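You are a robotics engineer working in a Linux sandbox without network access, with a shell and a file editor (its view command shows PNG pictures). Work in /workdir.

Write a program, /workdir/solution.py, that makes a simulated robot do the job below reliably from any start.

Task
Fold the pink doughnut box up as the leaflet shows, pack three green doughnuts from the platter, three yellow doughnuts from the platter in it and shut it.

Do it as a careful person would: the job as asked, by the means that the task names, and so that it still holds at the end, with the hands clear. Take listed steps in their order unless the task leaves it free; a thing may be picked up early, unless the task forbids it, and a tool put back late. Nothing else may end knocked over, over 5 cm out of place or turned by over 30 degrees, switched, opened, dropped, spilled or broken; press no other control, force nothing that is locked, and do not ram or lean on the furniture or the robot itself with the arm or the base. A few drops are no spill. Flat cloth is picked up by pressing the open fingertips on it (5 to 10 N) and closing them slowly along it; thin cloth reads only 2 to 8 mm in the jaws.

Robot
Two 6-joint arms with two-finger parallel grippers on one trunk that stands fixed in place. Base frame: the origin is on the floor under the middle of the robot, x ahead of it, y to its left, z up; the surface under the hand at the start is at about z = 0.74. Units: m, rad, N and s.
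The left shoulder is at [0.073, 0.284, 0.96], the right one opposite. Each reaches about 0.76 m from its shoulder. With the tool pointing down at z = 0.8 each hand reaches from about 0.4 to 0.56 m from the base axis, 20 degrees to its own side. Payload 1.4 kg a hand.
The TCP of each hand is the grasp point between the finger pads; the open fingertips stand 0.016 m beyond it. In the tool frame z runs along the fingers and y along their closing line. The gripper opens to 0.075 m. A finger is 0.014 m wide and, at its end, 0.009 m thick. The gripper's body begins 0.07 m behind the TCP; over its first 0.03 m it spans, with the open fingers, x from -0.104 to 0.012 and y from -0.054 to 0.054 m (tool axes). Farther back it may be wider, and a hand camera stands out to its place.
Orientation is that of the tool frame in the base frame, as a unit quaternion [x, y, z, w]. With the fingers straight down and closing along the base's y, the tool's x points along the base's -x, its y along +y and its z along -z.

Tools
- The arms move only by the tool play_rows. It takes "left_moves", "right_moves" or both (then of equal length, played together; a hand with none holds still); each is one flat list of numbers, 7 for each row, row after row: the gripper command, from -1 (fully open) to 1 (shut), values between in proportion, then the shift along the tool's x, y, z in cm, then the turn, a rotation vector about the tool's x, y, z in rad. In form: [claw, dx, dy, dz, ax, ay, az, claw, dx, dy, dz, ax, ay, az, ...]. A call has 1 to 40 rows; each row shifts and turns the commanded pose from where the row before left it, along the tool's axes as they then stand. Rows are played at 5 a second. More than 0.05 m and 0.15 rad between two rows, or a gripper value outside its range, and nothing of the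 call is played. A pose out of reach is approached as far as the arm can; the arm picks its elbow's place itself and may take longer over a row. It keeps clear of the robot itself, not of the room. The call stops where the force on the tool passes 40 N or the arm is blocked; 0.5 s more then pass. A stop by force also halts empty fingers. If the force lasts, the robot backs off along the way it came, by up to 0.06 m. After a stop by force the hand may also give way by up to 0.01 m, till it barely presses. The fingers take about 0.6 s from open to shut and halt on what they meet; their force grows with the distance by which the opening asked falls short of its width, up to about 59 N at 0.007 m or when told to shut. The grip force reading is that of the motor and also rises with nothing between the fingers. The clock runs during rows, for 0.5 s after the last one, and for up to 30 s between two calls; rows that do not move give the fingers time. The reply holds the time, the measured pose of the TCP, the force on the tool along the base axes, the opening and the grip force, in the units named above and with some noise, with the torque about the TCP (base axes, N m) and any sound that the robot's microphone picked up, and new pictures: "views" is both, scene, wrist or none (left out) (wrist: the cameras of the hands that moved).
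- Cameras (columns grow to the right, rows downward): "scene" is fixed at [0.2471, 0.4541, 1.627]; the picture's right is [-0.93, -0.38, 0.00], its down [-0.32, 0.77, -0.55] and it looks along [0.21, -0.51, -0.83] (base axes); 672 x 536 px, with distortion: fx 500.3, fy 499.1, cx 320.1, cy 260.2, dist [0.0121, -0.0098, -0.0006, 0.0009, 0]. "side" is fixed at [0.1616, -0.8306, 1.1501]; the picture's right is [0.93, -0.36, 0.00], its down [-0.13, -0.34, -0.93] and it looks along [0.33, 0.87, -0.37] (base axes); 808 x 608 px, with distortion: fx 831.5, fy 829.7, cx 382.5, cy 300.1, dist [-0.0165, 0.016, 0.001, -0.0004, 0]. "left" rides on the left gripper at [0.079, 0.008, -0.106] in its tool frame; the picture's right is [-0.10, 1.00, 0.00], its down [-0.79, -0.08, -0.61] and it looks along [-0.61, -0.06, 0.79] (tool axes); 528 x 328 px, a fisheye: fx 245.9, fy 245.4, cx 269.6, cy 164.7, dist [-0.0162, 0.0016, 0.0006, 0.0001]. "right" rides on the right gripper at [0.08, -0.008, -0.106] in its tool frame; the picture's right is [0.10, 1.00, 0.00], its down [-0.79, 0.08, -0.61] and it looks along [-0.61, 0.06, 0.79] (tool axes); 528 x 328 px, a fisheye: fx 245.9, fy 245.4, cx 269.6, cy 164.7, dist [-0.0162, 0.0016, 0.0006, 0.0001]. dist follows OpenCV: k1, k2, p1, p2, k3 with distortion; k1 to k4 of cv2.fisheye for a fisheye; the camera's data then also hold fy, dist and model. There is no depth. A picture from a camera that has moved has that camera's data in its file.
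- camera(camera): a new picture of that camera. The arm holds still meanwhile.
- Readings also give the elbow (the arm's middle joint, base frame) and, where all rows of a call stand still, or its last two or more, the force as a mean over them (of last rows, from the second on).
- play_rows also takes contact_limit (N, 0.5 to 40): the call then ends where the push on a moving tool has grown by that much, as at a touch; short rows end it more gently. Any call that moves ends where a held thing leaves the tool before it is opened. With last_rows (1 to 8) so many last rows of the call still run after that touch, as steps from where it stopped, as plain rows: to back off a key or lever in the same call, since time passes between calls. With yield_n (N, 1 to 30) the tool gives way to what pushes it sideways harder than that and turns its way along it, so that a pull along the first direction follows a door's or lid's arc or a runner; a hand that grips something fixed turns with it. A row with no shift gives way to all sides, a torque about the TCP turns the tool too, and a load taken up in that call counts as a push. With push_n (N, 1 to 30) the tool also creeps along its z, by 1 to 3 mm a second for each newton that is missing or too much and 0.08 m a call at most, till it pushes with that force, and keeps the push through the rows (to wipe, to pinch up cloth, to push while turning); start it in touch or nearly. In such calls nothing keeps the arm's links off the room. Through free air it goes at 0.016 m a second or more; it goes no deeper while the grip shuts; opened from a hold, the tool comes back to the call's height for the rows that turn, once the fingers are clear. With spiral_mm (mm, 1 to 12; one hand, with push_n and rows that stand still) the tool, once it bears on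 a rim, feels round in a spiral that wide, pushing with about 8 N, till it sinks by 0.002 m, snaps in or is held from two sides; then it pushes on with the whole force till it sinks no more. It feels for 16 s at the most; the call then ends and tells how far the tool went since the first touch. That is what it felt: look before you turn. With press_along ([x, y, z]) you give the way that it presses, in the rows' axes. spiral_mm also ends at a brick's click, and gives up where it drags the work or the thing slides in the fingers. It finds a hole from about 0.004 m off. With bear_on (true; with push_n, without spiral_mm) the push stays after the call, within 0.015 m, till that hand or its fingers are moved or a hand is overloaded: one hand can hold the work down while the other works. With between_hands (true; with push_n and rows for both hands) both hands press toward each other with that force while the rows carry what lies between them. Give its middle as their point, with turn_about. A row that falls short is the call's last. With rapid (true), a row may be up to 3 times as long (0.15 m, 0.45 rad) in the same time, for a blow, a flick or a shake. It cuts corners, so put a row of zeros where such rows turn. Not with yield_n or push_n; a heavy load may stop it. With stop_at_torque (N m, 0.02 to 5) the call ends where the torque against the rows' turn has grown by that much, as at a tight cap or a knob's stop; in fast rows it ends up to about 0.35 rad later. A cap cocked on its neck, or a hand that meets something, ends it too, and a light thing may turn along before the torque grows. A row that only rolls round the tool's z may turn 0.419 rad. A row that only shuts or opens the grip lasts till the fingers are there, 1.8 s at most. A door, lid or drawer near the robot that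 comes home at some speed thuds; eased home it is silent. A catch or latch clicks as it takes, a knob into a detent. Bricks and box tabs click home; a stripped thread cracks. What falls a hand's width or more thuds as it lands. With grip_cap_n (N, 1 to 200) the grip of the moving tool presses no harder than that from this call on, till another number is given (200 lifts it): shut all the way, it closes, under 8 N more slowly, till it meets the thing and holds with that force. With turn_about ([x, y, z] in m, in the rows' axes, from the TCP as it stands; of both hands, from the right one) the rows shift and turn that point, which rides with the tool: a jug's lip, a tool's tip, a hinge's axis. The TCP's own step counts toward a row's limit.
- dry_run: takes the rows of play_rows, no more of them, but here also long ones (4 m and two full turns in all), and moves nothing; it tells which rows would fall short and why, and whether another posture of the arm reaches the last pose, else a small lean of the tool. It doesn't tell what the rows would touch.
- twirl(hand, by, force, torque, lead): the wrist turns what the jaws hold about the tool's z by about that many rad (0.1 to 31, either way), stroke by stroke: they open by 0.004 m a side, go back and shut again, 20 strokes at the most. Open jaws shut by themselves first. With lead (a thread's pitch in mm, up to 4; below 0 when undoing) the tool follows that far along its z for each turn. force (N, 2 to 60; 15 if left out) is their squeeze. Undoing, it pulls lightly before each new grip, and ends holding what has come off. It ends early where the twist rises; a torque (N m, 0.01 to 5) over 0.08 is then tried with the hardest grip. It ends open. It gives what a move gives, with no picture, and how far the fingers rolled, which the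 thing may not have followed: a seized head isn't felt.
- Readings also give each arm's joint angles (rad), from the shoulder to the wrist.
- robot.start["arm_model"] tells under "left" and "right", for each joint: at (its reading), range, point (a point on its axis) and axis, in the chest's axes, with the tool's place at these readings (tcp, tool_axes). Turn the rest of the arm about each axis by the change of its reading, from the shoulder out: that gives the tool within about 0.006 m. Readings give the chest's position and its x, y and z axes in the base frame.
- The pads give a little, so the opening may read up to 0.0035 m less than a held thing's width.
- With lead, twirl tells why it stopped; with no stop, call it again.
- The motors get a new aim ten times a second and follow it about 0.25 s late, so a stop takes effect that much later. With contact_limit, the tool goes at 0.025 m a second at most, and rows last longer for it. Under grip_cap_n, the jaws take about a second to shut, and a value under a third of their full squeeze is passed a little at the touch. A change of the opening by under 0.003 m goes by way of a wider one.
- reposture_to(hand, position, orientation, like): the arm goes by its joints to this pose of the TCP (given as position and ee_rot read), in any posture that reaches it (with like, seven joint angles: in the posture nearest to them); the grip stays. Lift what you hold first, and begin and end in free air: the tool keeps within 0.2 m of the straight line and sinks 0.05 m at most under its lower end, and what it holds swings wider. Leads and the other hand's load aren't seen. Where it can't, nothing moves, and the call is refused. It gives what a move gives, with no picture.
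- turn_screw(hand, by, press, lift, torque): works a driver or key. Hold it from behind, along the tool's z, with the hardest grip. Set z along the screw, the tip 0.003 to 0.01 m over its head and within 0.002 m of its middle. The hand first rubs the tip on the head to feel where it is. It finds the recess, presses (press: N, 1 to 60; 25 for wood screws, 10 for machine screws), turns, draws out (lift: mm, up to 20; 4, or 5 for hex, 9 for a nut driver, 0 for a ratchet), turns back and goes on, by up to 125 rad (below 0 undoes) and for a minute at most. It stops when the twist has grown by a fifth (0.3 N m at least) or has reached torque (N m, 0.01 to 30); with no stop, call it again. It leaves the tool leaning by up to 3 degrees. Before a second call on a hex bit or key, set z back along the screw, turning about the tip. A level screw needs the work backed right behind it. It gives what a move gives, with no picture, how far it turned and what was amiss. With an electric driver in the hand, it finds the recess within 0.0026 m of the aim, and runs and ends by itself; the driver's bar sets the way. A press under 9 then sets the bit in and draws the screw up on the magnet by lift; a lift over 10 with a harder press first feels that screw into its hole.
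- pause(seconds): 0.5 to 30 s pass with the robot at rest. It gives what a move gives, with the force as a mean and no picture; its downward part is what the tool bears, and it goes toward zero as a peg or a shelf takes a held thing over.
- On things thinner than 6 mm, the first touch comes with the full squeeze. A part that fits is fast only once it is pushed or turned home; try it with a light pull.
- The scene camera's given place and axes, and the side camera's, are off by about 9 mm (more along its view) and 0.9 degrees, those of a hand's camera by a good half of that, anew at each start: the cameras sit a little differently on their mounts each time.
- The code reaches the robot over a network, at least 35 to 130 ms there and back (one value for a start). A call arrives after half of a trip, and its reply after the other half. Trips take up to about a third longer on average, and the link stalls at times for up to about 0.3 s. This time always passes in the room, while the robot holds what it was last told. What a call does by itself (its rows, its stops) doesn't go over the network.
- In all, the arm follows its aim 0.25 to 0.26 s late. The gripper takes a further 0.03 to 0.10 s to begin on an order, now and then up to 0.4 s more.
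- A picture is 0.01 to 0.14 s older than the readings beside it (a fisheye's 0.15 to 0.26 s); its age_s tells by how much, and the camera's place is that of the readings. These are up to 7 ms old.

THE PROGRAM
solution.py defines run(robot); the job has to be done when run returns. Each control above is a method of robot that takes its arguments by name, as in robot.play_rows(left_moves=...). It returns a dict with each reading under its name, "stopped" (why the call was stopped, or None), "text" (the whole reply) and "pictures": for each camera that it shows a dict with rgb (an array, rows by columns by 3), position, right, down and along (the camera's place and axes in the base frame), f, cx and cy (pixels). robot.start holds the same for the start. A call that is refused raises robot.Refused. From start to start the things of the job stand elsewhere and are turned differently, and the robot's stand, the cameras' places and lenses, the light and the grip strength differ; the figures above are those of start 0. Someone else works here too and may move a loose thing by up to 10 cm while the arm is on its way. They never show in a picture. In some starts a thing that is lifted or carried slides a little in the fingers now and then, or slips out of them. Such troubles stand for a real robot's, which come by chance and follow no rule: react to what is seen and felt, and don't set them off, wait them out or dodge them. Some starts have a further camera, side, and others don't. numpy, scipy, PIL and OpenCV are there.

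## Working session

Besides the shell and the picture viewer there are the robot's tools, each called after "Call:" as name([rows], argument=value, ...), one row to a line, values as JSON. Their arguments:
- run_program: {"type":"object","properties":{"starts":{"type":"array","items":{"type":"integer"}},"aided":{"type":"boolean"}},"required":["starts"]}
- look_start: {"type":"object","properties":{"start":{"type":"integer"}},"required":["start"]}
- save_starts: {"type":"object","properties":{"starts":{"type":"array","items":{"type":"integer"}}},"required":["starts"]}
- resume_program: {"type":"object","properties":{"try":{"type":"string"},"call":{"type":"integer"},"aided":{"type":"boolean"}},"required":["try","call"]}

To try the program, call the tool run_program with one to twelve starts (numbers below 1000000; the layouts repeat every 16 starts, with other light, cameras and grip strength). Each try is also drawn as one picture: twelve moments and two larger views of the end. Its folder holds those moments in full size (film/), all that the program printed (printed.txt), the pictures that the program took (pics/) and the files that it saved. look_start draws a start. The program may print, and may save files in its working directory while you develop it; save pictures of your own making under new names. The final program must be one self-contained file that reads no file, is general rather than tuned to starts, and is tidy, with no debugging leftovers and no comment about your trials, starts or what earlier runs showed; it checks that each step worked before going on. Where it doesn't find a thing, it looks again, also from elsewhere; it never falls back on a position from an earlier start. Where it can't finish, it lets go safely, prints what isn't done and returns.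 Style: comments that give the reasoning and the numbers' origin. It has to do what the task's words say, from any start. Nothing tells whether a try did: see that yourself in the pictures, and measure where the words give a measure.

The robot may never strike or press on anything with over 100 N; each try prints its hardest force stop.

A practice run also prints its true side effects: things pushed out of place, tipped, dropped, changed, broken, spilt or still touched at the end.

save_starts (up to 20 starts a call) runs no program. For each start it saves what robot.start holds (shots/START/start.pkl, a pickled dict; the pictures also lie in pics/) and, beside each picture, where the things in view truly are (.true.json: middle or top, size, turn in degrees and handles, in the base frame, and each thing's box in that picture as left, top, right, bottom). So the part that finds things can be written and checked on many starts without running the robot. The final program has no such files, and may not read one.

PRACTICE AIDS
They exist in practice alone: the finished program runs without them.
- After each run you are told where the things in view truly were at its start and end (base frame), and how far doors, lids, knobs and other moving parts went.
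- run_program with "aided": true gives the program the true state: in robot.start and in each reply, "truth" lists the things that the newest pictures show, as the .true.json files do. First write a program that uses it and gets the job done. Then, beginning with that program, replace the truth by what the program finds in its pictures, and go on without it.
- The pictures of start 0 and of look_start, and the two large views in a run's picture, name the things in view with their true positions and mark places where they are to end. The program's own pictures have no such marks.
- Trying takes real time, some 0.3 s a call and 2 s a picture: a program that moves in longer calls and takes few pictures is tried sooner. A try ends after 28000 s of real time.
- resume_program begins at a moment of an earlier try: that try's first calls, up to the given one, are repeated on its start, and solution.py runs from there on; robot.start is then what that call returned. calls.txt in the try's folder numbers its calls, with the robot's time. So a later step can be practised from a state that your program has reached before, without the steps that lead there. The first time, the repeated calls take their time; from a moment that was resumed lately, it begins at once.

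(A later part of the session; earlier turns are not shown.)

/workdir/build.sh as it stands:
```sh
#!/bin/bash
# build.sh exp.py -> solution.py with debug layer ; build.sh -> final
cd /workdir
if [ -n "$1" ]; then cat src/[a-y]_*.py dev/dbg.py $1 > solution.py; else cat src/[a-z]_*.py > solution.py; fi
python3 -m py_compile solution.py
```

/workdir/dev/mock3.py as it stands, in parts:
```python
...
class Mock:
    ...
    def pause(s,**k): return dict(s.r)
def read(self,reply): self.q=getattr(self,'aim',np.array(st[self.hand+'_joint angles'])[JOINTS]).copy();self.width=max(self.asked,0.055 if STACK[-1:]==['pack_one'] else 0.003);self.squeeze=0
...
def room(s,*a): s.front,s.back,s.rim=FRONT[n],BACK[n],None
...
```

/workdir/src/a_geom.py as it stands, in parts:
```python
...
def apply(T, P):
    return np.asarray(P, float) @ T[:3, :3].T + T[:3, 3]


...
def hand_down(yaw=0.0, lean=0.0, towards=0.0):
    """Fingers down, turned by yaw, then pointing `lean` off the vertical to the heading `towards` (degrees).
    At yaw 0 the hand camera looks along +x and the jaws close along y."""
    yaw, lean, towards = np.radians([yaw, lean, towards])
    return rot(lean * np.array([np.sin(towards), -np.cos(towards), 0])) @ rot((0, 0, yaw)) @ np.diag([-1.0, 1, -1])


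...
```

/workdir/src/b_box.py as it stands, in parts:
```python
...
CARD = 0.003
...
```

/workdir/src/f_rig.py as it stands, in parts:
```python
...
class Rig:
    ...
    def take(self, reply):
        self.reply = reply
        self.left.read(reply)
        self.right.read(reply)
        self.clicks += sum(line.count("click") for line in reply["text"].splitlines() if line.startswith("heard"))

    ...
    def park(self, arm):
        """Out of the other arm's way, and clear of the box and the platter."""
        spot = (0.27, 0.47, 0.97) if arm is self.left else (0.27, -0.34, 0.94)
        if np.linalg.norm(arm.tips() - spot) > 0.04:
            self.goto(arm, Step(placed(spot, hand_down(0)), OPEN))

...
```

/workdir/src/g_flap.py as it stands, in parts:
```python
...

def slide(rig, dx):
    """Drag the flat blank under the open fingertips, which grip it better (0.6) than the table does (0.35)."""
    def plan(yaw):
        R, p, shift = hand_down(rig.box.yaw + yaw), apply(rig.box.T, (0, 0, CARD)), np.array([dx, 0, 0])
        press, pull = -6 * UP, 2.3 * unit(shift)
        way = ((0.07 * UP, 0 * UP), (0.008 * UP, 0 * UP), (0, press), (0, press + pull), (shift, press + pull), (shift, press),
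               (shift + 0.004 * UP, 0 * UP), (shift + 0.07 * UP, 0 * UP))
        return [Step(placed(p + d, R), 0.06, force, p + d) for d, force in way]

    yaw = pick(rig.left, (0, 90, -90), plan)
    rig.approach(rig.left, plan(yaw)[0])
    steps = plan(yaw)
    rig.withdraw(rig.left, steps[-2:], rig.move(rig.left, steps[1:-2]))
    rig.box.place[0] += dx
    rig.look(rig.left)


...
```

```bash
cd /workdir; cat src/i_pack.py src/j_job.py src/z_run.py dev/dbg.py; cat exp/x.py
```

```text
# ----------------------------------------------------------------------------- packing
# Two rows of three, clear of the wings and the flap that come down along the walls. The corners come first:
# they are the hardest to get the fingers into.

SLOTS = [(0.065, 0.035), (-0.065, 0.035), (0.065, -0.031), (-0.065, -0.031), (0, 0.035), (0, -0.031)]
WANTED = {"green": 3, "yellow": 3}
GRIP = (0, 0, 0.009)  # of the tool, at a doughnut's middle: the pads then hold it at its widest


def packed(rig):
    """The doughnuts that lie inside the walls."""
    return [d for d in rig.doughnuts if (np.abs(apply(inv(rig.box.T), d.place)[:2]) < (0.09, 0.062)).all()]


def missing(rig, among):
    return {colour: count - sum(d.colour == colour for d in among) for colour, count in WANTED.items()}


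def survey(rig):
    """Look for the doughnuts to the right of the box, and farther afield till all are found."""
    def attempt(k):
        arm, x, y = spots[k]
        rig.park(rig.left if arm is rig.right else rig.right)
        rig.goto(arm, rig.lookout(arm, np.array([x, y, 0]), height=0.19), picture=True)
        rig.see_doughnuts(rig.view(arm))

    x, y = rig.box.place[:2]
    first = (x, y - 0.33) if rig.room.rim is None else rig.room.rim.mean(0)[:2]
    spots = [(rig.right, *first), (rig.right, x, y - 0.15), (rig.right, x + 0.1, y - 0.3), (rig.right, x - 0.1, y - 0.3),
             (rig.right, x, y - 0.5), (rig.left, x + 0.1, y), (rig.left, x - 0.1, y + 0.1)]
    until(lambda: max(missing(rig, rig.doughnuts).values()) <= 0, attempt, len(spots), "not all doughnuts were found")


def holds(rig, arm, place, width, pitch, others):
    """The best way to stand round a doughnut at that place with the hand so pitched: (clearance, orientation) or None."""
    hand, ways = hand_points(width), []
    for yaw in range(-180, 180, 15):
        R = hand_down(yaw, pitch, yaw)
        points = apply(placed(place, R, GRIP), hand)
        low = points[points[:, 2] < place[2] + 0.004]
        gaps = [rig.box.clearance(points[points[:, 2] > place[2]]).min(), np.linalg.norm(low[:, None] - rig.room.rim, axis=-1).min()]
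        ways.append((min(gaps + [d.clearance(points).min() for d in others]), R))
    for clearance, R in sorted(ways, key=lambda way: -way[0])[:14]:
        if arm.margin([Step(placed(place + lift * UP, R, GRIP)) for lift in (0, 0.075)]) > 0.04:
            return clearance, R
    return None


def free_slot(rig, others):
    """The first slot that is not taken, shifted a little away from doughnuts that crowd it."""
    grid = np.stack(np.meshgrid(np.linspace(-0.07, 0.07, 71), np.linspace(-0.034, 0.042, 39), [MIDDLE]), -1).reshape(-1, 3)
    room = np.min([np.linalg.norm(apply(rig.box.T, grid) - d.place, axis=1) for d in others] + [np.ones(len(grid))], axis=0)
    for allowed in (0.012, 1):
        for slot in SLOTS:
            off = np.linalg.norm(grid[:, :2] - slot, axis=1) + 10 * np.maximum(0, 0.06 - room)
            if off.min() < allowed and room[off.argmin()] > 0.055:
                return grid[off.argmin()]
    return None


def pack_one(rig):
    inside = packed(rig)
    lacking = missing(rig, inside)
    loose = [d for d in rig.doughnuts if d not in inside and lacking[d.colour] > 0]
    slot = free_slot(rig, inside)
    if slot is None:
        # One lies across two slots: put that right first.
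        loose = [max(inside, key=lambda d: np.linalg.norm(apply(inv(rig.box.T), d.place)[:2] - SLOTS, axis=1).min())]
        slot = free_slot(rig, [d for d in inside if d not in loose])
    # The hand must lean alike at both ends, or the doughnut would be set down askew.
    plans = []
    for arm in (rig.right, rig.left):
        for pitch in (0, 10, 20, 30):
            there = holds(rig, arm, apply(rig.box.T, slot), 0.064, pitch, [d for d in inside if d not in loose])
            for d in sorted(loose, key=lambda d: -np.linalg.norm(d.place - arm.points[0])) if there else ():
                here = holds(rig, arm, d.place, 0.07, pitch, [other for other in rig.doughnuts if other is not d])
                if here:
                    plans.append((min(here[0], there[0], 0.004) - pitch * 1e-5, arm, d, here[1], there[1]))
                    if here[0] > 0.002:
                        break
        if plans and max(plan[0] for plan in plans) > -0.002:
            break
    if not plans:
        raise Failed("a doughnut is out of reach")
    _, arm, doughnut, here, there = max(plans, key=lambda plan: plan[0])
    rig.park(rig.left if arm is rig.right else rig.right)

    def step(place, R, lift, width=None):
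        return Step(placed(place + lift * UP, R, GRIP), width)

    rig.goto(arm, step(doughnut.place, here, 0.075, 0.07), picture=True)
    rig.see_doughnuts(rig.view(arm))
    near = [d for d in rig.doughnuts if d.colour == doughnut.colour and np.linalg.norm(d.place - doughnut.place) < 0.015]
    if not near:
        raise Again
    place = near[0].place
    # 6 N hold it without denting it.
    done = rig.move(arm, [step(place, here, 0.03)], pace=0.02) and rig.move(arm, [step(place, here, 0)], pace=0.008, rest=1)
    done = done and rig.move(arm, [step(place, here, 0, 0)], rest=6, grip_cap_n=6) and arm.width > 0.04
    rig.doughnuts.remove(near[0])
    done = done and rig.move(arm, [step(place, here, 0.075)], pace=0.02)
    done = done and rig.goto(arm, step(apply(rig.box.T, slot), there, 0.075, 0), picture=True) and arm.width > 0.04
    if done:
        rig.look(arm)
        place = apply(rig.box.T, slot)
        rig.move(arm, [step(place, there, 0.06), step(place, there, 0.025)]) and rig.move(arm, [step(place, there, -0.001)], pace=0.006, rest=1)
    T = arm.pose()
    rig.move(arm, [Step(T, 0.064)], rest=3, grip_cap_n=200)
    rig.move(arm, [Step(pose((0, 0, max(0.0, rig.box.z + 0.1 - T[2, 3]))) @ T)], pace=0.015, picture=True)
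    rig.see_doughnuts(rig.view(arm))


def pack(rig):
    def attempt(_):
        survey(rig)
        if not done():
            pack_one(rig)

    def done():
        return max(missing(rig, packed(rig)).values()) <= 0

    until(done, attempt, 16, "not all doughnuts are in the box")


# ----------------------------------------------------------------------------- the job
# The left arm does most of the folding. Its wrist and the robot's body leave each stroke only a narrow range of places,
# so the box is moved between them; the table's edge, the leaflet and the platter shift those places.

def prepare(rig):
    for _ in range(3):
        views = rig.calibrate()
        if views:
            break
    else:
        raise Failed("the flat box was not found")
    rig.room = Room(views, rig.box)
    survey(rig)
    middle = np.median([d.place for d in rig.doughnuts], axis=0)
    rig.room.add_platter(sorted(rig.doughnuts, key=lambda d: np.linalg.norm(d.place - middle))[:6])
    rig.park(rig.right)


def stand_up(rig, name, top, least, station=None, **more):
    """Fold a flap that lies flat, till it stands by itself at `least` degrees or more."""
    def attempt(k):
        if station is not None:
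            carry(rig, station, 0.022)
        else:
            # The outer finger needs the table under it, and the hand must keep clear of the robot's body.
            finger = Crease(rig.box, name).point(0.069, 0)[0]
            dx = min(max(rig.room.front, 0.227) + 0.005 - finger, rig.room.back - rig.box.edge_points()[:, 0].max())
            if dx > 0.012:
                return slide(rig, dx)
        if rig.box.angle[name] < 15:
            pinch(rig, name, k)
        else:
            fold(rig, name, top, **more)

    until(lambda: rig.box.angle[name] >= least, attempt, 16, f"the {name} does not stand")


def turn_in(rig, name, least, station, **more):
    def attempt(k):
        carry(rig, station)
        twist(rig, name, 146 + 2 * k, **more)

    until(lambda: rig.box.angle[name] >= least, attempt, 5, f"the {name} is not turned in")


def stations(room):
    """Where the box lies for each kind of stroke."""
    # The flat front reaches 0.19 m towards the platter, the half raised one 0.15 m.
    y, close = max(0.28, room.platter_y + 0.215), max(0.17, room.platter_y + 0.115)
    near = min(max(0.405, room.front + 0.125), room.back - 0.15)  # a near ear is pressed on the table 0.106 m from the middle
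    return {"near side": (min(0.405, room.back - 0.165), y, 0), "far side": (min(0.405, room.back - 0.195), y, 0),
            "near front ear": (near, y, 0), "far front ear": (0.365, y + 0.01, 0),
            "tilt": (0.365, y + 0.01, 0) if room.front < 0.275 else (room.front + 0.09, 0.32, 0),
            "roll": (0.37, max(0.19, room.platter_y + 0.15), 0),
            "near back ear": (near, close, 0), "far back ear": (min(near, 0.405), close, 0),
            "near wing": (max(0.405, room.front + 0.18), close, 0), "far wing": (0.38, 0.25, 0),
            "lid": (0.37, max(0.14, room.platter_y + 0.11), 0)}


def fold_sides(rig):
    at = stations(rig.room)
    # The near one first: later the wrist would hit the far one.
    stand_up(rig, "near side", 152, 83, via=at["near side"], to=at["far side"])
    stand_up(rig, "far side", 152, 83, at["far side"], to=at["near front ear"])


def fold_front_ears(rig):
    for name in ("near front ear", "far front ear"):
        turn_in(rig, name, 72, stations(rig.room)[name])


def lift_front(rig):
    def attempt(_):
        carry(rig, stations(rig.room)["tilt"])
        tilt(rig)

    until(lambda: rig.box.angle["front wall"] > 18, attempt, 4, "the front wall is not raised")


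def roll_front(rig):
    def attempt(_):
        carry(rig, stations(rig.room)["roll"], by="far side")
        roll(rig)
        rig.locked |= {"near side", "far side", "near front ear", "far front ear", "front wall", "wall top", "inner wall"}
        rig.box.angle.update(dict.fromkeys(["near side", "far side", "near front ear", "far front ear"], 90))
        rig.park(rig.left)
        seat(rig)
        rig.park(rig.right)

    clicks = rig.clicks
    until(lambda: rig.clicks >= clicks + 2, attempt, 1, "the front wall's tabs have not clicked home")


def fold_back_ears(rig):
    for name, prop in (("near back ear", 0.03), ("far back ear", -0.03)):
        turn_in(rig, name, 78, stations(rig.room)[name], prop=prop)
    rig.park(rig.right)


def crease_lid(rig):
    """Wings and flap can only be got at while the lid lies flat. Left at about 82 and 76 degrees, they still
    find their way in, and then press on the walls hard enough to keep the lid shut."""
    at = stations(rig.room)
    stand_up(rig, "near wing", 140, 75, at["near wing"])
    stand_up(rig, "far wing", 140, 75, at["far wing"])
    stand_up(rig, "lid flap", 130, 69, at["far wing"], along=-0.02)


def fold_back(rig):
    def attempt(_):
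        carry(rig, stations(rig.room)["lid"], 0.02)
        rig.goto(rig.left, lift_steps(rig.box, 52)[0][0])
        free = pin(rig, rig.right, (-0.04, 0), 28, 0, 90)
        try:
            if rig.box.angle["back wall"] < 12:
                lift_back(rig)
            if rig.box.angle["back wall"] >= 12:
                raise_back(rig)
        finally:
            rig.move(rig.right, free)

    until(lambda: rig.box.angle["back wall"] > 33, attempt, 4, "the back wall is not raised")


def shut_lid(rig):
    def attempt(_):
        shut(rig)
        rig.take(rig.robot.pause(seconds=8))
        rig.look(rig.left, {"lid": (30, 95)})

    until(lambda: rig.box.angle["lid"] > 86, attempt, 1, "the lid does not stay shut")


STEPS = (("finding the box and the doughnuts", prepare), ("folding the sides up", fold_sides),
         ("turning the front ears in", fold_front_ears), ("raising the front wall", lift_front),
         ("rolling the front wall over the ears", roll_front), ("turning the back ears in", fold_back_ears),
         ("creasing the lid's wings and flap", crease_lid), ("raising the back wall", fold_back),
         ("packing the doughnuts", pack), ("shutting the lid", shut_lid))


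def run(robot):
    rig = Rig(robot)
    for k, (_, step) in enumerate(STEPS):
        try:
            step(rig)
        except (Failed, robot.Refused) as trouble:
            print(f"Stopped: {trouble}. Not done: {', '.join(name for name, _ in STEPS[k:])}.")
            for arm in (rig.left, rig.right):
                if arm.tips()[2] < TABLE + 0.08:
                    rig.let_go(arm)
            break
    else:
        print("The box is folded, holds three green and three yellow doughnuts, and is shut.")
    rig.park(rig.right)
    rig.park(rig.left)


# ===== development layer =====
import pickle,os,time,traceback
np.set_printoptions(precision=3,suppress=True,linewidth=170)
NAMES={'left side':'near side','right side':'far side','left front ear':'near front ear','right front ear':'far front ear','left back ear':'near back ear','right back ear':'far back ear','left lid wing':'near wing','right lid wing':'far wing'}
FRONT=[.285,.205,.205,.195,.235,.23,.23,.2,.255,.19,.25,.19,.19,.205,.24,.315];BACK=[.69,.59,.59,.59,.66,.62,.575,.59,.63,.585,.65,.57,.59,.59,.61,.70]
OVERRIDE=True;DUMP=True;PEEK=set()
def start_no(): return int(os.getcwd().split('start')[-1])
def ini(n): return ''.join(w[0] for w in n.split()) if n!='lid' else 'lid'
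def mm(v): return str((np.array(v)*1e3).round().astype(int).tolist()).replace(' ','')
def say(*a):
    with open('log.txt','a') as f: print(*a,file=f)
def truth(reply):
    out={}
    for t in reply.get('truth',[]):
        n=t['name'].replace('pink doughnut box ','');n=NAMES.get(n,n)
        if 'now' in t: out[n]=t['now']
        if n=='pink doughnut box': out['box']=np.r_[t['centre'][:2],np.radians(t['yaw'])]
        if n in('green doughnut','yellow doughnut'): out.setdefault('nuts',[]).append((n[0],np.array(t['centre']),t['tilt']))
    return out
def force(a):
    T,points,axes=a.chain(a.q);doubt=np.array([0.5,1.2,1.2,0.08,0.08,0.07]);J=np.cross(axes,apply(T,(0,0,0.015))-points)
    return np.linalg.lstsq(J/doubt[:,None],(a.q-a.command)*STIFFNESS/doubt,rcond=None)[0]
def news(g,t):
    o=''
    for k,v in t.items():
        if k not in('box','nuts') and abs(v-g.last.get(k,0))>1.5: o+=f' {ini(k)}={v:.0f}';g.last[k]=v
    return o
def log(g,tag,a):
    B=inv(g.box.T);T=B@a.pose();D=B@a.pose(a.aim);tip=apply(T,(0,0,0.015));t=truth(g.reply)
    o=f"    {g.robot.n} {tag} {a.hand[0]}{mm(tip)} e{mm(tip-apply(D,(0,0,0.015)))} F{mm(B[:3,:3]@force(a)/1e3)} w{a.width*1e3:.1f}"
    if 'box' in t and hasattr(g,'bias'): o+=f" box{mm(t['box']+g.bias-g.box.place)}"
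    say(o+news(g,t))
class Spy:
    def __init__(s,robot,n=0): s.r=robot;s.n=n;s.start=robot.start;s.Refused=robot.Refused;s.clock=0
    def __getattr__(s,k):
        f=getattr(s.r,k)
        def call(**kw):
            try: r=f(**kw)
            except s.Refused as e: say('  REFUSED',s.n,k,str(e)[:150]);raise
            s.n+=1;s.clock=r.get('clock',s.clock)
            for l in r['text'].split('\n'):
                if l and not l.startswith(('stops so','clock','left_','right_','chest','head','left joints allow','right joints allow','camera','picture','taken')): say('  TXT',s.n,l[:150])
            return r
        return call
G=globals();STACK=[]
_follow=follow
def follow(view,box,loose,ranges,drift):
    g=G['RIG'];b,sh,d=_follow(view,box,loose,ranges,drift);t=truth(g.reply);o='';bad=False
    if DUMP: pickle.dump(dict(pic=dict(g.reply['pictures'][view.arm.hand],rgb=cv2.imencode('.png',view.rgb)[1]),T=view.T,place=box.place,z=box.z,angle=box.angle,loose=loose,ranges=ranges,drift=drift,truth=t,bias=getattr(g,'bias',0),hand=view.arm.hand,width=view.width,mount=view.arm.mount),open(f'look{g.robot.n:03d}.pkl','wb'))
    if 'box' in t and hasattr(g,'bias'):
        e=b.place-t['box']-g.bias
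        if np.linalg.norm(e[:2])>0.006 or abs(e[2])>0.025: o+=' off'+mm(e)
        if OVERRIDE and (np.linalg.norm(e[:2])>0.013 or abs(e[2])>0.06): b.place=t['box']+g.bias;bad=True
    for n in b.angle:
        if n in t and n not in g.locked and (abs(b.angle[n]-t[n])>(2.5 if n in ranges else 6)):
            o+=f' {ini(n)}{b.angle[n]:.0f}/{t[n]:.0f}'
            if OVERRIDE and abs(b.angle[n]-t[n])>(6 if n in ranges else 25): b.angle[n]=t[n];bad=True
    if o or sh<0.6 or any(d[n]>3 for n in ranges): say(f'    look {g.robot.n} {sh:.2f}'+o+''.join(f' d{ini(n)}={d[n]:.0f}' for n in ranges if d[n]>2)+(' OVERRIDE' if bad else ''))
    g.seen=getattr(g,'seen','')+news(g,t)
    return b,sh,d
def traced(name):
    f=G[name]
    def call(g,*a,**k):
        STACK.append(name);n=g.robot.n;g.seen='';o=''
        try: return f(g,*a,**k)
        except Exception as e: o=' '+type(e).__name__;raise
        finally:
            STACK.pop();who=[x for x in a if isinstance(x,str)];seen=g.seen;g.seen=''
            if g.robot.n>n: say(f"  {n} {name} {' '.join(f'{ini(x)}>{g.box.angle[x]:.0f}' for x in who)}{o} at{mm(g.box.place)}{seen}")
    G[name]=call
for _n in('pinch','fold','slide','carry','twist','tilt','roll','seat','lift_back','raise_back','shut','pack_one'): traced(_n)
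_move=Rig.move
def move(g,arm,steps,pace=0.012,**k):
    peek=bool(STACK) and STACK[-1] in PEEK and 'truth' in g.robot.start
    ok=_move(g,arm,steps,pace,**dict(k,picture=True) if peek and k.get('rest',0)>0 else k)
    if peek and k.get('rest',0)>0 or not ok: log(g,STACK[-1] if STACK else '',arm)
    return ok
Rig.move=move
_holds=Arm.holds_card
def holds_card(a):
    if not _holds(a): say(f'    no card w{a.width*1e3:.1f}')
    return _holds(a)
Arm.holds_card=holds_card
_see=Rig.see_doughnuts
def see(g,view,*a):
    _see(g,view,*a);t=truth(g.reply).get('nuts',[]);B=inv(g.box.T)
    if DUMP: pickle.dump(dict(pic=dict(g.reply['pictures'][view.arm.hand],rgb=cv2.imencode('.png',view.rgb)[1]),T=view.T,z=g.box.z,truth=t),open(f'nuts{g.robot.n:03d}.pkl','wb'))
    tb=truth(g.reply).get('box')
    say(f'    nuts {g.robot.n} {len(g.doughnuts)} in',*[d.colour[0]+mm(apply(B,d.place)[:2]) for d in packed(g)],'true',*[] if tb is None else [c+mm(p)+(f't{k}' if k>3 else '') for c,p,k in[(c,apply(inv(on_table(*tb,0.74)),p),k) for c,p,k in t] if abs(p[1])<0.08])
Rig.see_doughnuts=see
_room=Room.__init__
def room(s,views,box):
    g=G['RIG'];t=truth(g.robot.start);n=start_no()%16
    if DUMP: pickle.dump(dict(views=[dict(rgb=cv2.imencode('.png',v.rgb)[1],T=v.T,focal=v.focal,centre=v.centre,dist=v.dist,width=v.width,mount=v.arm.mount) for v in views],place=box.place,z=box.z),open('room.pkl','wb'))
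    t=truth(g.reply) or t
    try: _room(s,views,box)
    except Failed: s.front=s.back=0;s.rim=None
    say(f'  room {s.front:.3f}/{FRONT[n]} {s.back:.3f}/{BACK[n]} misfits',g.misfits.round(1),f'z{box.z:.4f}')
    if OVERRIDE and abs(s.front-FRONT[n])>0.02: s.front=FRONT[n]
    if OVERRIDE and abs(s.back-BACK[n])>0.025: s.back=BACK[n]
Room.__init__=room
_sight=Rig.sight
def sight(g,view):
    ok=_sight(g,view);t=truth(g.reply)
    if 'box' in t: g.bias=g.box.place-t['box']
    return ok
Rig.sight=sight
def save(g,k):
    plain=lambda o:dict(o.__dict__)
    pickle.dump(dict(n=g.robot.n,left=plain(g.left),right=plain(g.right),box=plain(g.box),room=plain(g.room),nuts=[plain(d) for d in g.doughnuts],rest={k:v for k,v in g.__dict__.items() if k not in('left','right','box','room','doughnuts','robot','reply','sightings','all')}),open(f'state{k}.pkl','wb'))
def make(cls,d): o=cls.__new__(cls);o.__dict__.update(d);return o
def restore(robot,run,k):
    d=pickle.load(open(f'/workdir/runs/{run}/state{k}.pkl','rb'));g=make(Rig,d['rest']);g.robot=Spy(robot,d['n']);g.reply=dict(robot.start,pictures={})
    g.left,g.right,g.box,g.room,g.doughnuts=make(Arm,d['left']),make(Arm,d['right']),make(Box,d['box']),make(Room,d['room']),[make(Doughnut,x) for x in d['nuts']]
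    if robot.start.get('left_joint angles'): g.left.read(robot.start);g.right.read(robot.start)
    return g
def drive(robot,first=0,last=99,run=None):
    if run is None: g=Rig(Spy(robot));g.last={}
    else:
        g=restore(robot,run,first-1);t={}
        for a in(g.left,g.right): a.adrift=True;g.resync(a)
        for cam in('scene','right','left'): t.update(truth(g.robot.camera(camera=cam)))
        if 'box' in t: g.box.place=t['box']+g.bias
        g.box.angle.update({n:t[n] for n in g.box.angle if n in t and n not in g.locked});say('state',mm(g.box.place),{ini(n):round(t[n]) for n in g.box.angle if abs(t.get(n,0))>2})
    G['RIG']=g
    for k,(name,step) in list(enumerate(STEPS))[first:last+1]:
        try: step(g)
        except Exception as e:
            say('FAILED',k,name,repr(e),'' if isinstance(e,Failed) else traceback.format_exc());print('FAILED',k,repr(e));return g
        save(g,k);say(f'DONE {k} {step.__name__} call {g.robot.n} t{g.robot.clock:.0f} cpu{time.process_time():.0f}')
    g.park(g.right);g.park(g.left);print('ALL DONE');return g
PEEK={'roll','shut'}
def run(robot): drive(robot)
```

```bash
cd /workdir; python3 - <<'E'
import re
p='src/g_flap.py';s=open(p).read()
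s=s.replace('''def slide(rig, dx):''','''def slide(rig, shift):''')
s=s.replace('''        R, p, shift = hand_down(rig.box.yaw + yaw), apply(rig.box.T, (0, 0, CARD)), np.array([dx, 0, 0])
''','''        R, p = hand_down(rig.box.yaw + yaw), apply(rig.box.T, (0, 0.05, CARD))  # the blank's centre of weight
''')
s=s.replace("    rig.box.place[0] += dx\n","    rig.box.place[:2] += shift[:2]\n")
open(p,'w').write(s)
p='src/j_job.py';s=open(p).read()
s=s.replace('''            if dx > 0.012:
                return slide(rig, dx)
''','''            shift = np.maximum((dx, 0.08 - rig.box.place[1], 0), 0)  # farther right, the left arm can't pinch it
            if shift.max() > 0.012:
                return slide(rig, shift)
''')
s=s.replace('''    near = min(max(0.405''','''    roll_y = max(0.19, room.platter_y + 0.14)
    near = min(max(0.405''')
s=s.replace('''"roll": (0.37, max(0.19, room.platter_y + 0.15), 0),''','''"roll": (0.37 - 1.5 * (roll_y - 0.19), roll_y, 0),''')
open(p,'w').write(s)
p='src/j_job.py';s=open(p).read()
s=s.replace('''        rig.take(rig.robot.pause(seconds=8))
''','''        rig.park(rig.right)
        rig.take(rig.robot.pause(seconds=8))
''')
open(p,'w').write(s)
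E
./build.sh exp/x.py; (python3 dev/mock3.py 0 > /tmp/m0.txt 2>&1 & python3 dev/mock3.py 8 > /tmp/m8.txt 2>&1; wait); tail -n 5 /tmp/m0.txt /tmp/m8.txt; grep -h -E "FAILED|DONE 9|MISS" /tmp/mock_start0/log.txt /tmp/mock_start8/log.txt | head -20
```

```text
==> /tmp/m0.txt <==
ALL DONE

==> /tmp/m8.txt <==
ALL DONE
    MISS ['roll'] 9
DONE 9 shut_lid call 244 t711 cpu32
    MISS ['roll'] 16
    MISS ['raise_back'] 8
DONE 9 shut_lid call 240 t678 cpu39
```

Call:
run_program(starts=[110,98,103,105,101,108], aided=true)

```text
start 110: the program ran to its end; ended at 336 s after 101 calls; force stops 0; side effects: none; picture: runs/077_start110/film.png
truly, at the start (base frame, m): pink doughnut box middle [0.449, 0.243, 0.741], turned -5.0 degrees; green doughnut middle [0.445, -0.131, 0.755], turned -69.0 degrees; pink doughnut box inside top [0.449, 0.245, 0.743], turned -5.0 degrees; green doughnut middle [0.385, -0.039, 0.755], turned 78.0 degrees; green doughnut middle [0.537, -0.07, 0.755], turned 2.0 degrees; yellow doughnut middle [0.522, -0.147, 0.755], turned 73.0 degrees; yellow doughnut middle [0.369, -0.115, 0.755], turned 149.0 degrees; yellow doughnut middle [0.461, -0.055, 0.755], turned -140.0 degrees; pink doughnut box left side middle [0.316, 0.255, 0.741], turned to 0.0 degrees (shut 90.0, open 0.0); pink doughnut box left front ear middle [0.307, 0.148, 0.741], turned to -0.0 degrees (shut 90.0, open 0.0); platter middle [0.453, -0.093, 0.746], turned -102.0 degrees; pink doughnut box front wall middle [0.44, 0.138, 0.741], turned to -0.0 degrees (shut 90.0, open 0.0); pink doughnut box wall top middle [0.437, 0.11, 0.741], turned to -0.0 degrees (shut 90.0, open 0.0); pink doughnut box inner wall middle [0.435, 0.083, 0.741],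 turned to -0.0 degrees (shut 90.0, open 0.0); pink doughnut box left back ear middle [0.326, 0.361, 0.741], turned to 0.0 degrees (shut 90.0, open 0.0); pink doughnut box back wall middle [0.459, 0.349, 0.741], turned to -0.0 degrees (shut 90.0, open 0.0)
truly, at the end (base frame, m): pink doughnut box middle [0.366, 0.19, 0.742], turned 1.0 degrees; green doughnut middle [0.445, -0.131, 0.755], turned -69.0 degrees; pink doughnut box inside top [0.366, 0.192, 0.743], turned 1.0 degrees; green doughnut middle [0.385, -0.039, 0.755], turned 78.0 degrees; green doughnut middle [0.537, -0.07, 0.755], turned 2.0 degrees; yellow doughnut middle [0.522, -0.147, 0.755], turned 73.0 degrees; yellow doughnut middle [0.369, -0.115, 0.755], turned 149.0 degrees; yellow doughnut middle [0.461, -0.055, 0.755], turned -140.0 degrees; pink doughnut box left lid wing middle [0.24, 0.4, 0.742], turned to 0.3 degrees (shut 90.0, open 0.0); pink doughnut box lid flap middle [0.363, 0.494, 0.742], turned to 0.0 degrees (shut 90.0, open 0.0); purple t-shirt middle [0.425, -0.473, 0.77]; pink doughnut box lid middle [0.364, 0.398, 0.741], turned to 0.0 degrees (shut 90.0, open 0.0); washing basket middle [0.42, -0.465, 0.762], turned -90.0 degrees; pink doughnut box left back ear middle [0.248, 0.294, 0.766], turned to -14.5 degrees (shut 90.0, open 0.0); pink doughnut box back wall middle [0.365, 0.297, 0.742], turned to -0.0 degrees (shut 90.0, open 0.0); pink doughnut box right lid wing middle [0.487, 0.402, 0.742], turned to 0.4 degrees (shut 90.0, open 0.0)
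truly, parts that move: pink doughnut box left side turns from 90 (shut) to 0 (open) degrees: 0 at the start, 0 to 148.8 on the way, 88 at the end; pink doughnut box left front ear turns from 90 (shut) to 0 (open) degrees: -0 at the start, -31 to 141.6 on the way, 84.9 at the end; pink doughnut box front wall turns from 90 (shut) to 0 (open) degrees: -0 at the start, -0 to 91.5 on the way, 45.3 at the end; pink doughnut box wall top turns from 90 (shut) to 0 (open) degrees: -0 at the start, -0 to 97.8 on the way, 54.2 at the end; pink doughnut box inner wall turns from 90 (shut) to 0 (open) degrees: -0 at the start, -0 to 80.9 on the way, 42.8 at the end; pink doughnut box left back ear turns from 90 (shut) to 0 (open) degrees: 0 at the start, -31.6 to 0.1 on the way, -14.5 at the end; pink doughnut box back wall turns from 90 (shut) to 0 (open) degrees: -0 at the start, -1.7 to 0.5 on the way, -0 at the end; pink doughnut box left lid wing turns from 90 (shut) to 0 (open) degrees: 0 at the start, 0 to 0.3 on the way, 0.3 at the end
FAILED 4 Failed("the front wall's tabs have not clicked home")

start 98: the program ran to its end; ended at 210 s after 73 calls; force stops 1, the hardest at 40 N; side effects: none; picture: runs/077_start98/film.png
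truly, at the start (base frame, m): pink doughnut box middle [0.403, 0.178, 0.741], turned -12.0 degrees; green doughnut middle [0.382, -0.198, 0.755], turned -28.0 degrees; pink doughnut box inside top [0.403, 0.18, 0.743], turned -12.0 degrees; green doughnut middle [0.276, -0.167, 0.755], turned 119.0 degrees; green doughnut middle [0.413, -0.092, 0.755], turned 43.0 degrees; yellow doughnut middle [0.45, -0.16, 0.755], turned 114.0 degrees; yellow doughnut middle [0.314, -0.236, 0.755], turned -170.0 degrees; yellow doughnut middle [0.344, -0.13, 0.755], turned -99.0 degrees; pink doughnut box left front ear middle [0.25, 0.1, 0.741], turned to -0.0 degrees (shut 90.0, open 0.0); pink doughnut box wall top middle [0.376, 0.047, 0.741], turned to -0.0 degrees (shut 90.0, open 0.0); pink doughnut box inner wall middle [0.37, 0.02, 0.741], turned to -0.0 degrees (shut 90.0, open 0.0); pink doughnut box front wall middle [0.381, 0.074, 0.741], turned to -0.0 degrees (shut 90.0, open 0.0); pink doughnut box left side middle [0.272, 0.205, 0.741], turned to 0.0 degrees (shut 90.0, open 0.0); platter middle [0.363, -0.164, 0.746], turned -61.0 degrees; pink doughnut box right front ear middle [0.512, 0.046, 0.741], turned to -0.0 degrees (shut 90.0, open 0.0); pink doughnut box left back ear middle [0.294, 0.309, 0.741], turned to 0.0 degrees (shut 90.0, open 0.0)
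truly, at the end (base frame, m): pink doughnut box middle [0.381, 0.268, 0.741], turned -4.0 degrees; green doughnut middle [0.382, -0.198, 0.755], turned -28.0 degrees; pink doughnut box inside top [0.381, 0.269, 0.743], turned -4.0 degrees; green doughnut middle [0.276, -0.167, 0.755], turned 119.0 degrees; green doughnut middle [0.413, -0.092, 0.755], turned 43.0 degrees; yellow doughnut middle [0.45, -0.16, 0.755], turned 114.0 degrees; yellow doughnut middle [0.314, -0.236, 0.755], turned -170.0 degrees; yellow doughnut middle [0.344, -0.13, 0.755], turned -99.0 degrees; pink doughnut box right side middle [0.513, 0.257, 0.75], turned to 20.0 degrees (shut 90.0, open 0.0); pink doughnut box right front ear middle [0.504, 0.15, 0.75], turned to 0.2 degrees (shut 90.0, open 0.0); pink doughnut box right back ear middle [0.521, 0.363, 0.75], turned to 0.2 degrees (shut 90.0, open 0.0); pink doughnut box front wall middle [0.373, 0.162, 0.742], turned to 0.1 degrees (shut 90.0, open 0.0); pink doughnut box back wall middle [0.389, 0.374, 0.742], turned to 0.0 degrees (shut 90.0, open 0.0); pink doughnut box wall top middle [0.37, 0.134, 0.742], turned to 0.0 degrees (shut 90.0, open 0.0); pink doughnut box inner wall middle [0.368, 0.107, 0.742], turned to 0.0 degrees (shut 90.0, open 0.0); box leaflet middle [0.708, 0.162, 0.873], turned -99.0 degrees
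truly, parts that move: pink doughnut box left front ear turns from 90 (shut) to 0 (open) degrees: -0 at the start, -33.6 to -0 on the way, -15.2 at the end; pink doughnut box wall top turns from 90 (shut) to 0 (open) degrees: -0 at the start, -0 to -0 on the way, 0 at the end; pink doughnut box inner wall turns from 90 (shut) to 0 (open) degrees: -0 at the start, -0 to -0 on the way, 0 at the end; pink doughnut box front wall turns from 90 (shut) to 0 (open) degrees: -0 at the start, -0 to 0.3 on the way, 0.1 at the end; pink doughnut box left side turns from 90 (shut) to 0 (open) degrees: 0 at the start, 0 to 149.5 on the way, 88 at the end; pink doughnut box right front ear turns from 90 (shut) to 0 (open) degrees: -0 at the start, -0 to 0.2 on the way, 0.2 at the end; pink doughnut box left back ear turns from 90 (shut) to 0 (open) degrees: 0 at the start, -34 to 0.1 on the way, -15.5 at the end; pink doughnut box left lid wing turns from 90 (shut) to 0 (open) degrees: 0 at the start, 0 to 0 on the way, 0 at the end
FAILED 1 Failed('the far side is out of reach')

start 103: the program ran to its end; ended at 156 s after 49 calls; force stops 0; side effects: none; picture: runs/077_start103/film.png
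truly, at the start (base frame, m): pink doughnut box middle [0.395, 0.204, 0.741], turned 2.0 degrees; green doughnut middle [0.479, -0.09, 0.755], turned 1.0 degrees; pink doughnut box inside top [0.395, 0.206, 0.743], turned 2.0 degrees; green doughnut middle [0.385, -0.148, 0.755], turned -70.0 degrees; green doughnut middle [0.327, -0.054, 0.755], turned 77.0 degrees; yellow doughnut middle [0.309, -0.13, 0.755], turned 148.0 degrees; yellow doughnut middle [0.461, -0.166, 0.755], turned 72.0 degrees; yellow doughnut middle [0.403, -0.072, 0.755], turned -141.0 degrees; platter middle [0.394, -0.11, 0.746], turned -103.0 degrees; pink doughnut box left side middle [0.262, 0.2, 0.741], turned to 0.0 degrees (shut 90.0, open 0.0); pink doughnut box left front ear middle [0.265, 0.093, 0.741], turned to -0.0 degrees (shut 90.0, open 0.0); pink doughnut box front wall middle [0.398, 0.098, 0.741], turned to -0.0 degrees (shut 90.0, open 0.0); pink doughnut box wall top middle [0.399, 0.07, 0.741], turned to -0.0 degrees (shut 90.0, open 0.0); pink doughnut box left back ear middle [0.259, 0.306, 0.741], turned to 0.0 degrees (shut 90.0, open 0.0); pink doughnut box inner wall middle [0.4, 0.042, 0.741], turned to -0.0 degrees (shut 90.0, open 0.0); pink doughnut box back wall middle [0.393, 0.31, 0.741], turned to -0.0 degrees (shut 90.0, open 0.0)
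truly, at the end (base frame, m): pink doughnut box middle [0.382, 0.252, 0.742], turned -8.0 degrees; green doughnut middle [0.479, -0.09, 0.755], turned 1.0 degrees; pink doughnut box inside top [0.382, 0.253, 0.743], turned -8.0 degrees; green doughnut middle [0.385, -0.148, 0.755], turned -70.0 degrees; green doughnut middle [0.327, -0.054, 0.755], turned 77.0 degrees; yellow doughnut middle [0.309, -0.13, 0.755], turned 148.0 degrees; yellow doughnut middle [0.461, -0.166, 0.755], turned 72.0 degrees; yellow doughnut middle [0.403, -0.072, 0.755], turned -141.0 degrees; pink doughnut box right side middle [0.513, 0.234, 0.75], turned to 20.0 degrees (shut 90.0, open 0.0); pink doughnut box right front ear middle [0.499, 0.128, 0.75], turned to 0.6 degrees (shut 90.0, open 0.0); pink doughnut box right back ear middle [0.527, 0.339, 0.75], turned to 0.1 degrees (shut 90.0, open 0.0); pink doughnut box front wall middle [0.368, 0.146, 0.742], turned to 0.1 degrees (shut 90.0, open 0.0); pink doughnut box back wall middle [0.396, 0.357, 0.741], turned to -0.0 degrees (shut 90.0, open 0.0); pink doughnut box wall top middle [0.364, 0.119, 0.742], turned to -0.0 degrees (shut 90.0, open 0.0); box leaflet middle [0.705, 0.188, 0.873], turned -85.0 degrees; pink doughnut box inner wall middle [0.361, 0.092, 0.742], turned to -0.0 degrees (shut 90.0, open 0.0)
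truly, parts that move: pink doughnut box left side turns from 90 (shut) to 0 (open) degrees: 0 at the start, 0 to 149.4 on the way, 87.9 at the end; pink doughnut box left front ear turns from 90 (shut) to 0 (open) degrees: -0 at the start, -33.5 to -0 on the way, -15.6 at the end; pink doughnut box front wall turns from 90 (shut) to 0 (open) degrees: -0 at the start, -0 to 0.7 on the way, 0.1 at the end; pink doughnut box wall top turns from 90 (shut) to 0 (open) degrees: -0 at the start, -0 to -0 on the way, -0 at the end; pink doughnut box left back ear turns from 90 (shut) to 0 (open) degrees: 0 at the start, -34 to 0.1 on the way, -15.9 at the end; pink doughnut box inner wall turns from 90 (shut) to 0 (open) degrees: -0 at the start, -0 to -0 on the way, -0 at the end; pink doughnut box back wall turns from 90 (shut) to 0 (open) degrees: -0 at the start, -0.1 to 0.1 on the way, -0 at the end; pink doughnut box left lid wing turns from 90 (shut) to 0 (open) degrees: 0 at the start, 0 to 0 on the way, 0 at the end
FAILED 1 ValueError('attempt to get argmax of an empty sequence')

start 105: the program ran to its end; ended at 76 s after 22 calls; force stops 0; side effects: none; picture: runs/077_start105/film.png
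truly, at the start (base frame, m): pink doughnut box middle [0.399, 0.183, 0.741], turned 3.0 degrees; green doughnut middle [0.341, -0.255, 0.755], turned -73.0 degrees; pink doughnut box inside top [0.399, 0.184, 0.743], turned 3.0 degrees; green doughnut middle [0.288, -0.158, 0.755], turned 74.0 degrees; green doughnut middle [0.437, -0.201, 0.755], turned -2.0 degrees; yellow doughnut middle [0.266, -0.233, 0.755], turned 145.0 degrees; yellow doughnut middle [0.416, -0.276, 0.755], turned 69.0 degrees; yellow doughnut middle [0.363, -0.18, 0.755], turned -144.0 degrees; pink doughnut box left front ear middle [0.27, 0.069, 0.741], turned to -0.0 degrees (shut 90.0, open 0.0); pink doughnut box wall top middle [0.405, 0.049, 0.741], turned to -0.0 degrees (shut 90.0, open 0.0); pink doughnut box left side middle [0.265, 0.176, 0.741], turned to 0.0 degrees (shut 90.0, open 0.0); pink doughnut box inner wall middle [0.406, 0.021, 0.741], turned to -0.0 degrees (shut 90.0, open 0.0); pink doughnut box front wall middle [0.404, 0.076, 0.741], turned to -0.0 degrees (shut 90.0, open 0.0); platter middle [0.352, -0.217, 0.746], turned -106.0 degrees; pink doughnut box left back ear middle [0.26, 0.282, 0.741], turned to 0.0 degrees (shut 90.0, open 0.0); pink doughnut box right front ear middle [0.537, 0.081, 0.741], turned to -0.0 degrees (shut 90.0, open 0.0)
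truly, at the end (base frame, m): pink doughnut box middle [0.399, 0.183, 0.741], turned 3.0 degrees; green doughnut middle [0.341, -0.255, 0.755], turned -73.0 degrees; pink doughnut box inside top [0.399, 0.184, 0.743], turned 3.0 degrees; green doughnut middle [0.288, -0.158, 0.755], turned 74.0 degrees; green doughnut middle [0.437, -0.201, 0.755], turned -2.0 degrees; yellow doughnut middle [0.266, -0.233, 0.755], turned 145.0 degrees; yellow doughnut middle [0.416, -0.276, 0.755], turned 69.0 degrees; yellow doughnut middle [0.363, -0.18, 0.755], turned -144.0 degrees; pink doughnut box back wall middle [0.394, 0.289, 0.741], turned to -0.0 degrees (shut 90.0, open 0.0); pink doughnut box left back ear middle [0.26, 0.282, 0.741], turned to 0.0 degrees (shut 90.0, open 0.0); pink doughnut box left side middle [0.265, 0.176, 0.741], turned to 0.0 degrees (shut 90.0, open 0.0); pink doughnut box lid middle [0.389, 0.39, 0.741], turned to 0.0 degrees (shut 90.0, open 0.0); pink doughnut box left lid wing middle [0.266, 0.387, 0.741], turned to 0.0 degrees (shut 90.0, open 0.0); platter middle [0.352, -0.217, 0.746], turned -106.0 degrees; purple t-shirt middle [0.375, -0.523, 0.77]; pink doughnut box right back ear middle [0.527, 0.294, 0.741], turned to 0.0 degrees (shut 90.0, open 0.0)
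truly, parts that move: pink doughnut box left front ear turns from 90 (shut) to 0 (open) degrees: -0 at the start, -0 to -0 on the way, -0 at the end; pink doughnut box wall top turns from 90 (shut) to 0 (open) degrees: -0 at the start, -0 to -0 on the way, -0 at the end; pink doughnut box left side turns from 90 (shut) to 0 (open) degrees: 0 at the start, 0 to 0 on the way, 0 at the end; pink doughnut box inner wall turns from 90 (shut) to 0 (open) degrees: -0 at the start, -0 to -0 on the way, -0 at the end; pink doughnut box front wall turns from 90 (shut) to 0 (open) degrees: -0 at the start, -0 to -0 on the way, -0 at the end; pink doughnut box left back ear turns from 90 (shut) to 0 (open) degrees: 0 at the start, 0 to 0 on the way, 0 at the end; pink doughnut box right front ear turns from 90 (shut) to 0 (open) degrees: -0 at the start, -0 to -0 on the way, -0 at the end; pink doughnut box left lid wing turns from 90 (shut) to 0 (open) degrees: 0 at the start, 0 to 0 on the way, 0 at the end
FAILED 0 Failed('not all doughnuts were found')

start 101: the program ran to its end; ended at 73 s after 22 calls; force stops 0; side effects: none; picture: runs/077_start101/film.png
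truly, at the start (base frame, m): pink doughnut box middle [0.394, 0.25, 0.741], turned -16.0 degrees; green doughnut middle [0.322, -0.102, 0.755], turned -179.0 degrees; pink doughnut box inside top [0.394, 0.252, 0.743], turned -16.0 degrees; green doughnut middle [0.429, -0.077, 0.755], turned -32.0 degrees; green doughnut middle [0.347, -0.21, 0.755], turned -108.0 degrees; yellow doughnut middle [0.388, -0.143, 0.755], turned 110.0 degrees; yellow doughnut middle [0.281, -0.169, 0.755], turned -37.0 degrees; yellow doughnut middle [0.363, -0.036, 0.755], turned 39.0 degrees; platter middle [0.355, -0.123, 0.746], turned 148.0 degrees; pink doughnut box inner wall middle [0.349, 0.095, 0.741], turned to -0.0 degrees (shut 90.0, open 0.0); pink doughnut box left front ear middle [0.236, 0.184, 0.741], turned to -0.0 degrees (shut 90.0, open 0.0); pink doughnut box wall top middle [0.357, 0.122, 0.741], turned to -0.0 degrees (shut 90.0, open 0.0); pink doughnut box front wall middle [0.365, 0.148, 0.741], turned to -0.0 degrees (shut 90.0, open 0.0); pink doughnut box left side middle [0.266, 0.287, 0.741], turned to 0.0 degrees (shut 90.0, open 0.0); pink doughnut box right front ear middle [0.493, 0.11, 0.741], turned to -0.0 degrees (shut 90.0, open 0.0); pink doughnut box right side middle [0.522, 0.214, 0.741], turned to 0.0 degrees (shut 90.0, open 0.0)
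truly, at the end (base frame, m): pink doughnut box middle [0.394, 0.25, 0.741], turned -16.0 degrees; green doughnut middle [0.322, -0.102, 0.755], turned -179.0 degrees; pink doughnut box inside top [0.394, 0.252, 0.743], turned -16.0 degrees; green doughnut middle [0.429, -0.077, 0.755], turned -32.0 degrees; green doughnut middle [0.347, -0.21, 0.755], turned -108.0 degrees; yellow doughnut middle [0.388, -0.143, 0.755], turned 110.0 degrees; yellow doughnut middle [0.281, -0.169, 0.755], turned -37.0 degrees; yellow doughnut middle [0.363, -0.036, 0.755], turned 39.0 degrees; pink doughnut box left back ear middle [0.295, 0.389, 0.741], turned to 0.0 degrees (shut 90.0, open 0.0); pink doughnut box back wall middle [0.423, 0.353, 0.741], turned to -0.0 degrees (shut 90.0, open 0.0); pink doughnut box left side middle [0.266, 0.287, 0.741], turned to 0.0 degrees (shut 90.0, open 0.0); pink doughnut box left lid wing middle [0.334, 0.487, 0.741], turned to 0.0 degrees (shut 90.0, open 0.0); pink doughnut box lid middle [0.451, 0.45, 0.741], turned to 0.0 degrees (shut 90.0, open 0.0); purple t-shirt middle [0.375, -0.523, 0.77]; washing basket middle [0.37, -0.515, 0.762], turned -90.0 degrees; pink doughnut box left front ear middle [0.236, 0.184, 0.741], turned to -0.0 degrees (shut 90.0, open 0.0)
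truly, parts that move: pink doughnut box inner wall turns from 90 (shut) to 0 (open) degrees: -0 at the start, -0 to -0 on the way, -0 at the end; pink doughnut box left front ear turns from 90 (shut) to 0 (open) degrees: -0 at the start, -0 to -0 on the way, -0 at the end; pink doughnut box wall top turns from 90 (shut) to 0 (open) degrees: -0 at the start, -0 to -0 on the way, -0 at the end; pink doughnut box front wall turns from 90 (shut) to 0 (open) degrees: -0 at the start, -0 to -0 on the way, -0 at the end; pink doughnut box left side turns from 90 (shut) to 0 (open) degrees: 0 at the start, 0 to 0 on the way, 0 at the end; pink doughnut box right front ear turns from 90 (shut) to 0 (open) degrees: -0 at the start, -0 to -0 on the way, -0 at the end; pink doughnut box right side turns from 90 (shut) to 0 (open) degrees: 0 at the start, 0 to 0 on the way, 0 at the end; pink doughnut box left back ear turns from 90 (shut) to 0 (open) degrees: 0 at the start, 0 to 0 on the way, 0 at the end
FAILED 0 Failed('not all doughnuts were found')

start 108: the program ran to its end; ended at 327 s after 97 calls; force stops 1, the hardest at 40 N; side effects: none; picture: runs/077_start108/film.png
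truly, at the start (base frame, m): pink doughnut box middle [0.399, 0.234, 0.741], turned -7.0 degrees; green doughnut middle [0.421, -0.053, 0.755], turned 114.0 degrees; pink doughnut box inside top [0.399, 0.236, 0.743], turned -7.0 degrees; green doughnut middle [0.448, -0.207, 0.755], turned -170.0 degrees; green doughnut middle [0.511, -0.116, 0.755], turned 43.0 degrees; yellow doughnut middle [0.525, -0.193, 0.755], turned -99.0 degrees; yellow doughnut middle [0.435, -0.13, 0.755], turned -28.0 degrees; yellow doughnut middle [0.498, -0.04, 0.755], turned -175.0 degrees; pink doughnut box left front ear middle [0.254, 0.143, 0.741], turned to -0.0 degrees (shut 90.0, open 0.0); pink doughnut box wall top middle [0.383, 0.101, 0.741], turned to -0.0 degrees (shut 90.0, open 0.0); pink doughnut box front wall middle [0.386, 0.129, 0.741], turned to -0.0 degrees (shut 90.0, open 0.0); pink doughnut box inner wall middle [0.38, 0.074, 0.741], turned to -0.0 degrees (shut 90.0, open 0.0); pink doughnut box left side middle [0.266, 0.25, 0.741], turned to 0.0 degrees (shut 90.0, open 0.0); purple t-shirt middle [0.375, -0.473, 0.77]; washing basket middle [0.37, -0.465, 0.762], turned -90.0 degrees; pink doughnut box right front ear middle [0.519, 0.112, 0.741], turned to -0.0 degrees (shut 90.0, open 0.0)
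truly, at the end (base frame, m): pink doughnut box middle [0.373, 0.189, 0.741], turned -4.0 degrees; green doughnut middle [0.421, -0.053, 0.755], turned 114.0 degrees; pink doughnut box inside top [0.373, 0.19, 0.743], turned -4.0 degrees; green doughnut middle [0.448, -0.207, 0.755], turned -170.0 degrees; green doughnut middle [0.511, -0.116, 0.755], turned 43.0 degrees; yellow doughnut middle [0.525, -0.193, 0.755], turned -99.0 degrees; yellow doughnut middle [0.435, -0.13, 0.755], turned -28.0 degrees; yellow doughnut middle [0.498, -0.04, 0.755], turned -175.0 degrees; pink doughnut box inner wall middle [0.366, 0.098, 0.799], turned to 42.3 degrees (shut 90.0, open 0.0); pink doughnut box wall top middle [0.364, 0.077, 0.783], turned to 54.2 degrees (shut 90.0, open 0.0); pink doughnut box left front ear middle [0.286, 0.115, 0.767], turned to 85.8 degrees (shut 90.0, open 0.0); pink doughnut box front wall middle [0.365, 0.092, 0.761], turned to 50.4 degrees (shut 90.0, open 0.0); pink doughnut box left side middle [0.263, 0.197, 0.766], turned to 88.2 degrees (shut 90.0, open 0.0); pink doughnut box right front ear middle [0.446, 0.103, 0.766], turned to 86.5 degrees (shut 90.0, open 0.0); pink doughnut box right side middle [0.482, 0.18, 0.766], turned to 89.1 degrees (shut 90.0, open 0.0); pink doughnut box left back ear middle [0.263, 0.302, 0.766], turned to -16.1 degrees (shut 90.0, open 0.0)
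truly, parts that move: pink doughnut box left front ear turns from 90 (shut) to 0 (open) degrees: -0 at the start, -33.3 to 142.7 on the way, 85.8 at the end; pink doughnut box wall top turns from 90 (shut) to 0 (open) degrees: -0 at the start, -0 to 97.7 on the way, 54.2 at the end; pink doughnut box front wall turns from 90 (shut) to 0 (open) degrees: -0 at the start, -0 to 91 on the way, 50.4 at the end; pink doughnut box inner wall turns from 90 (shut) to 0 (open) degrees: -0 at the start, -0 to 80.6 on the way, 42.3 at the end; pink doughnut box left side turns from 90 (shut) to 0 (open) degrees: 0 at the start, 0 to 149.4 on the way, 88.2 at the end; pink doughnut box right front ear turns from 90 (shut) to 0 (open) degrees: -0 at the start, -43.9 to 133 on the way, 86.5 at the end; pink doughnut box left back ear turns from 90 (shut) to 0 (open) degrees: 0 at the start, -33.8 to 0.1 on the way, -16.1 at the end; pink doughnut box back wall turns from 90 (shut) to 0 (open) degrees: -0 at the start, -1.6 to 0.6 on the way, 0 at the end
FAILED 4 Failed("the front wall's tabs have not clicked home")
```

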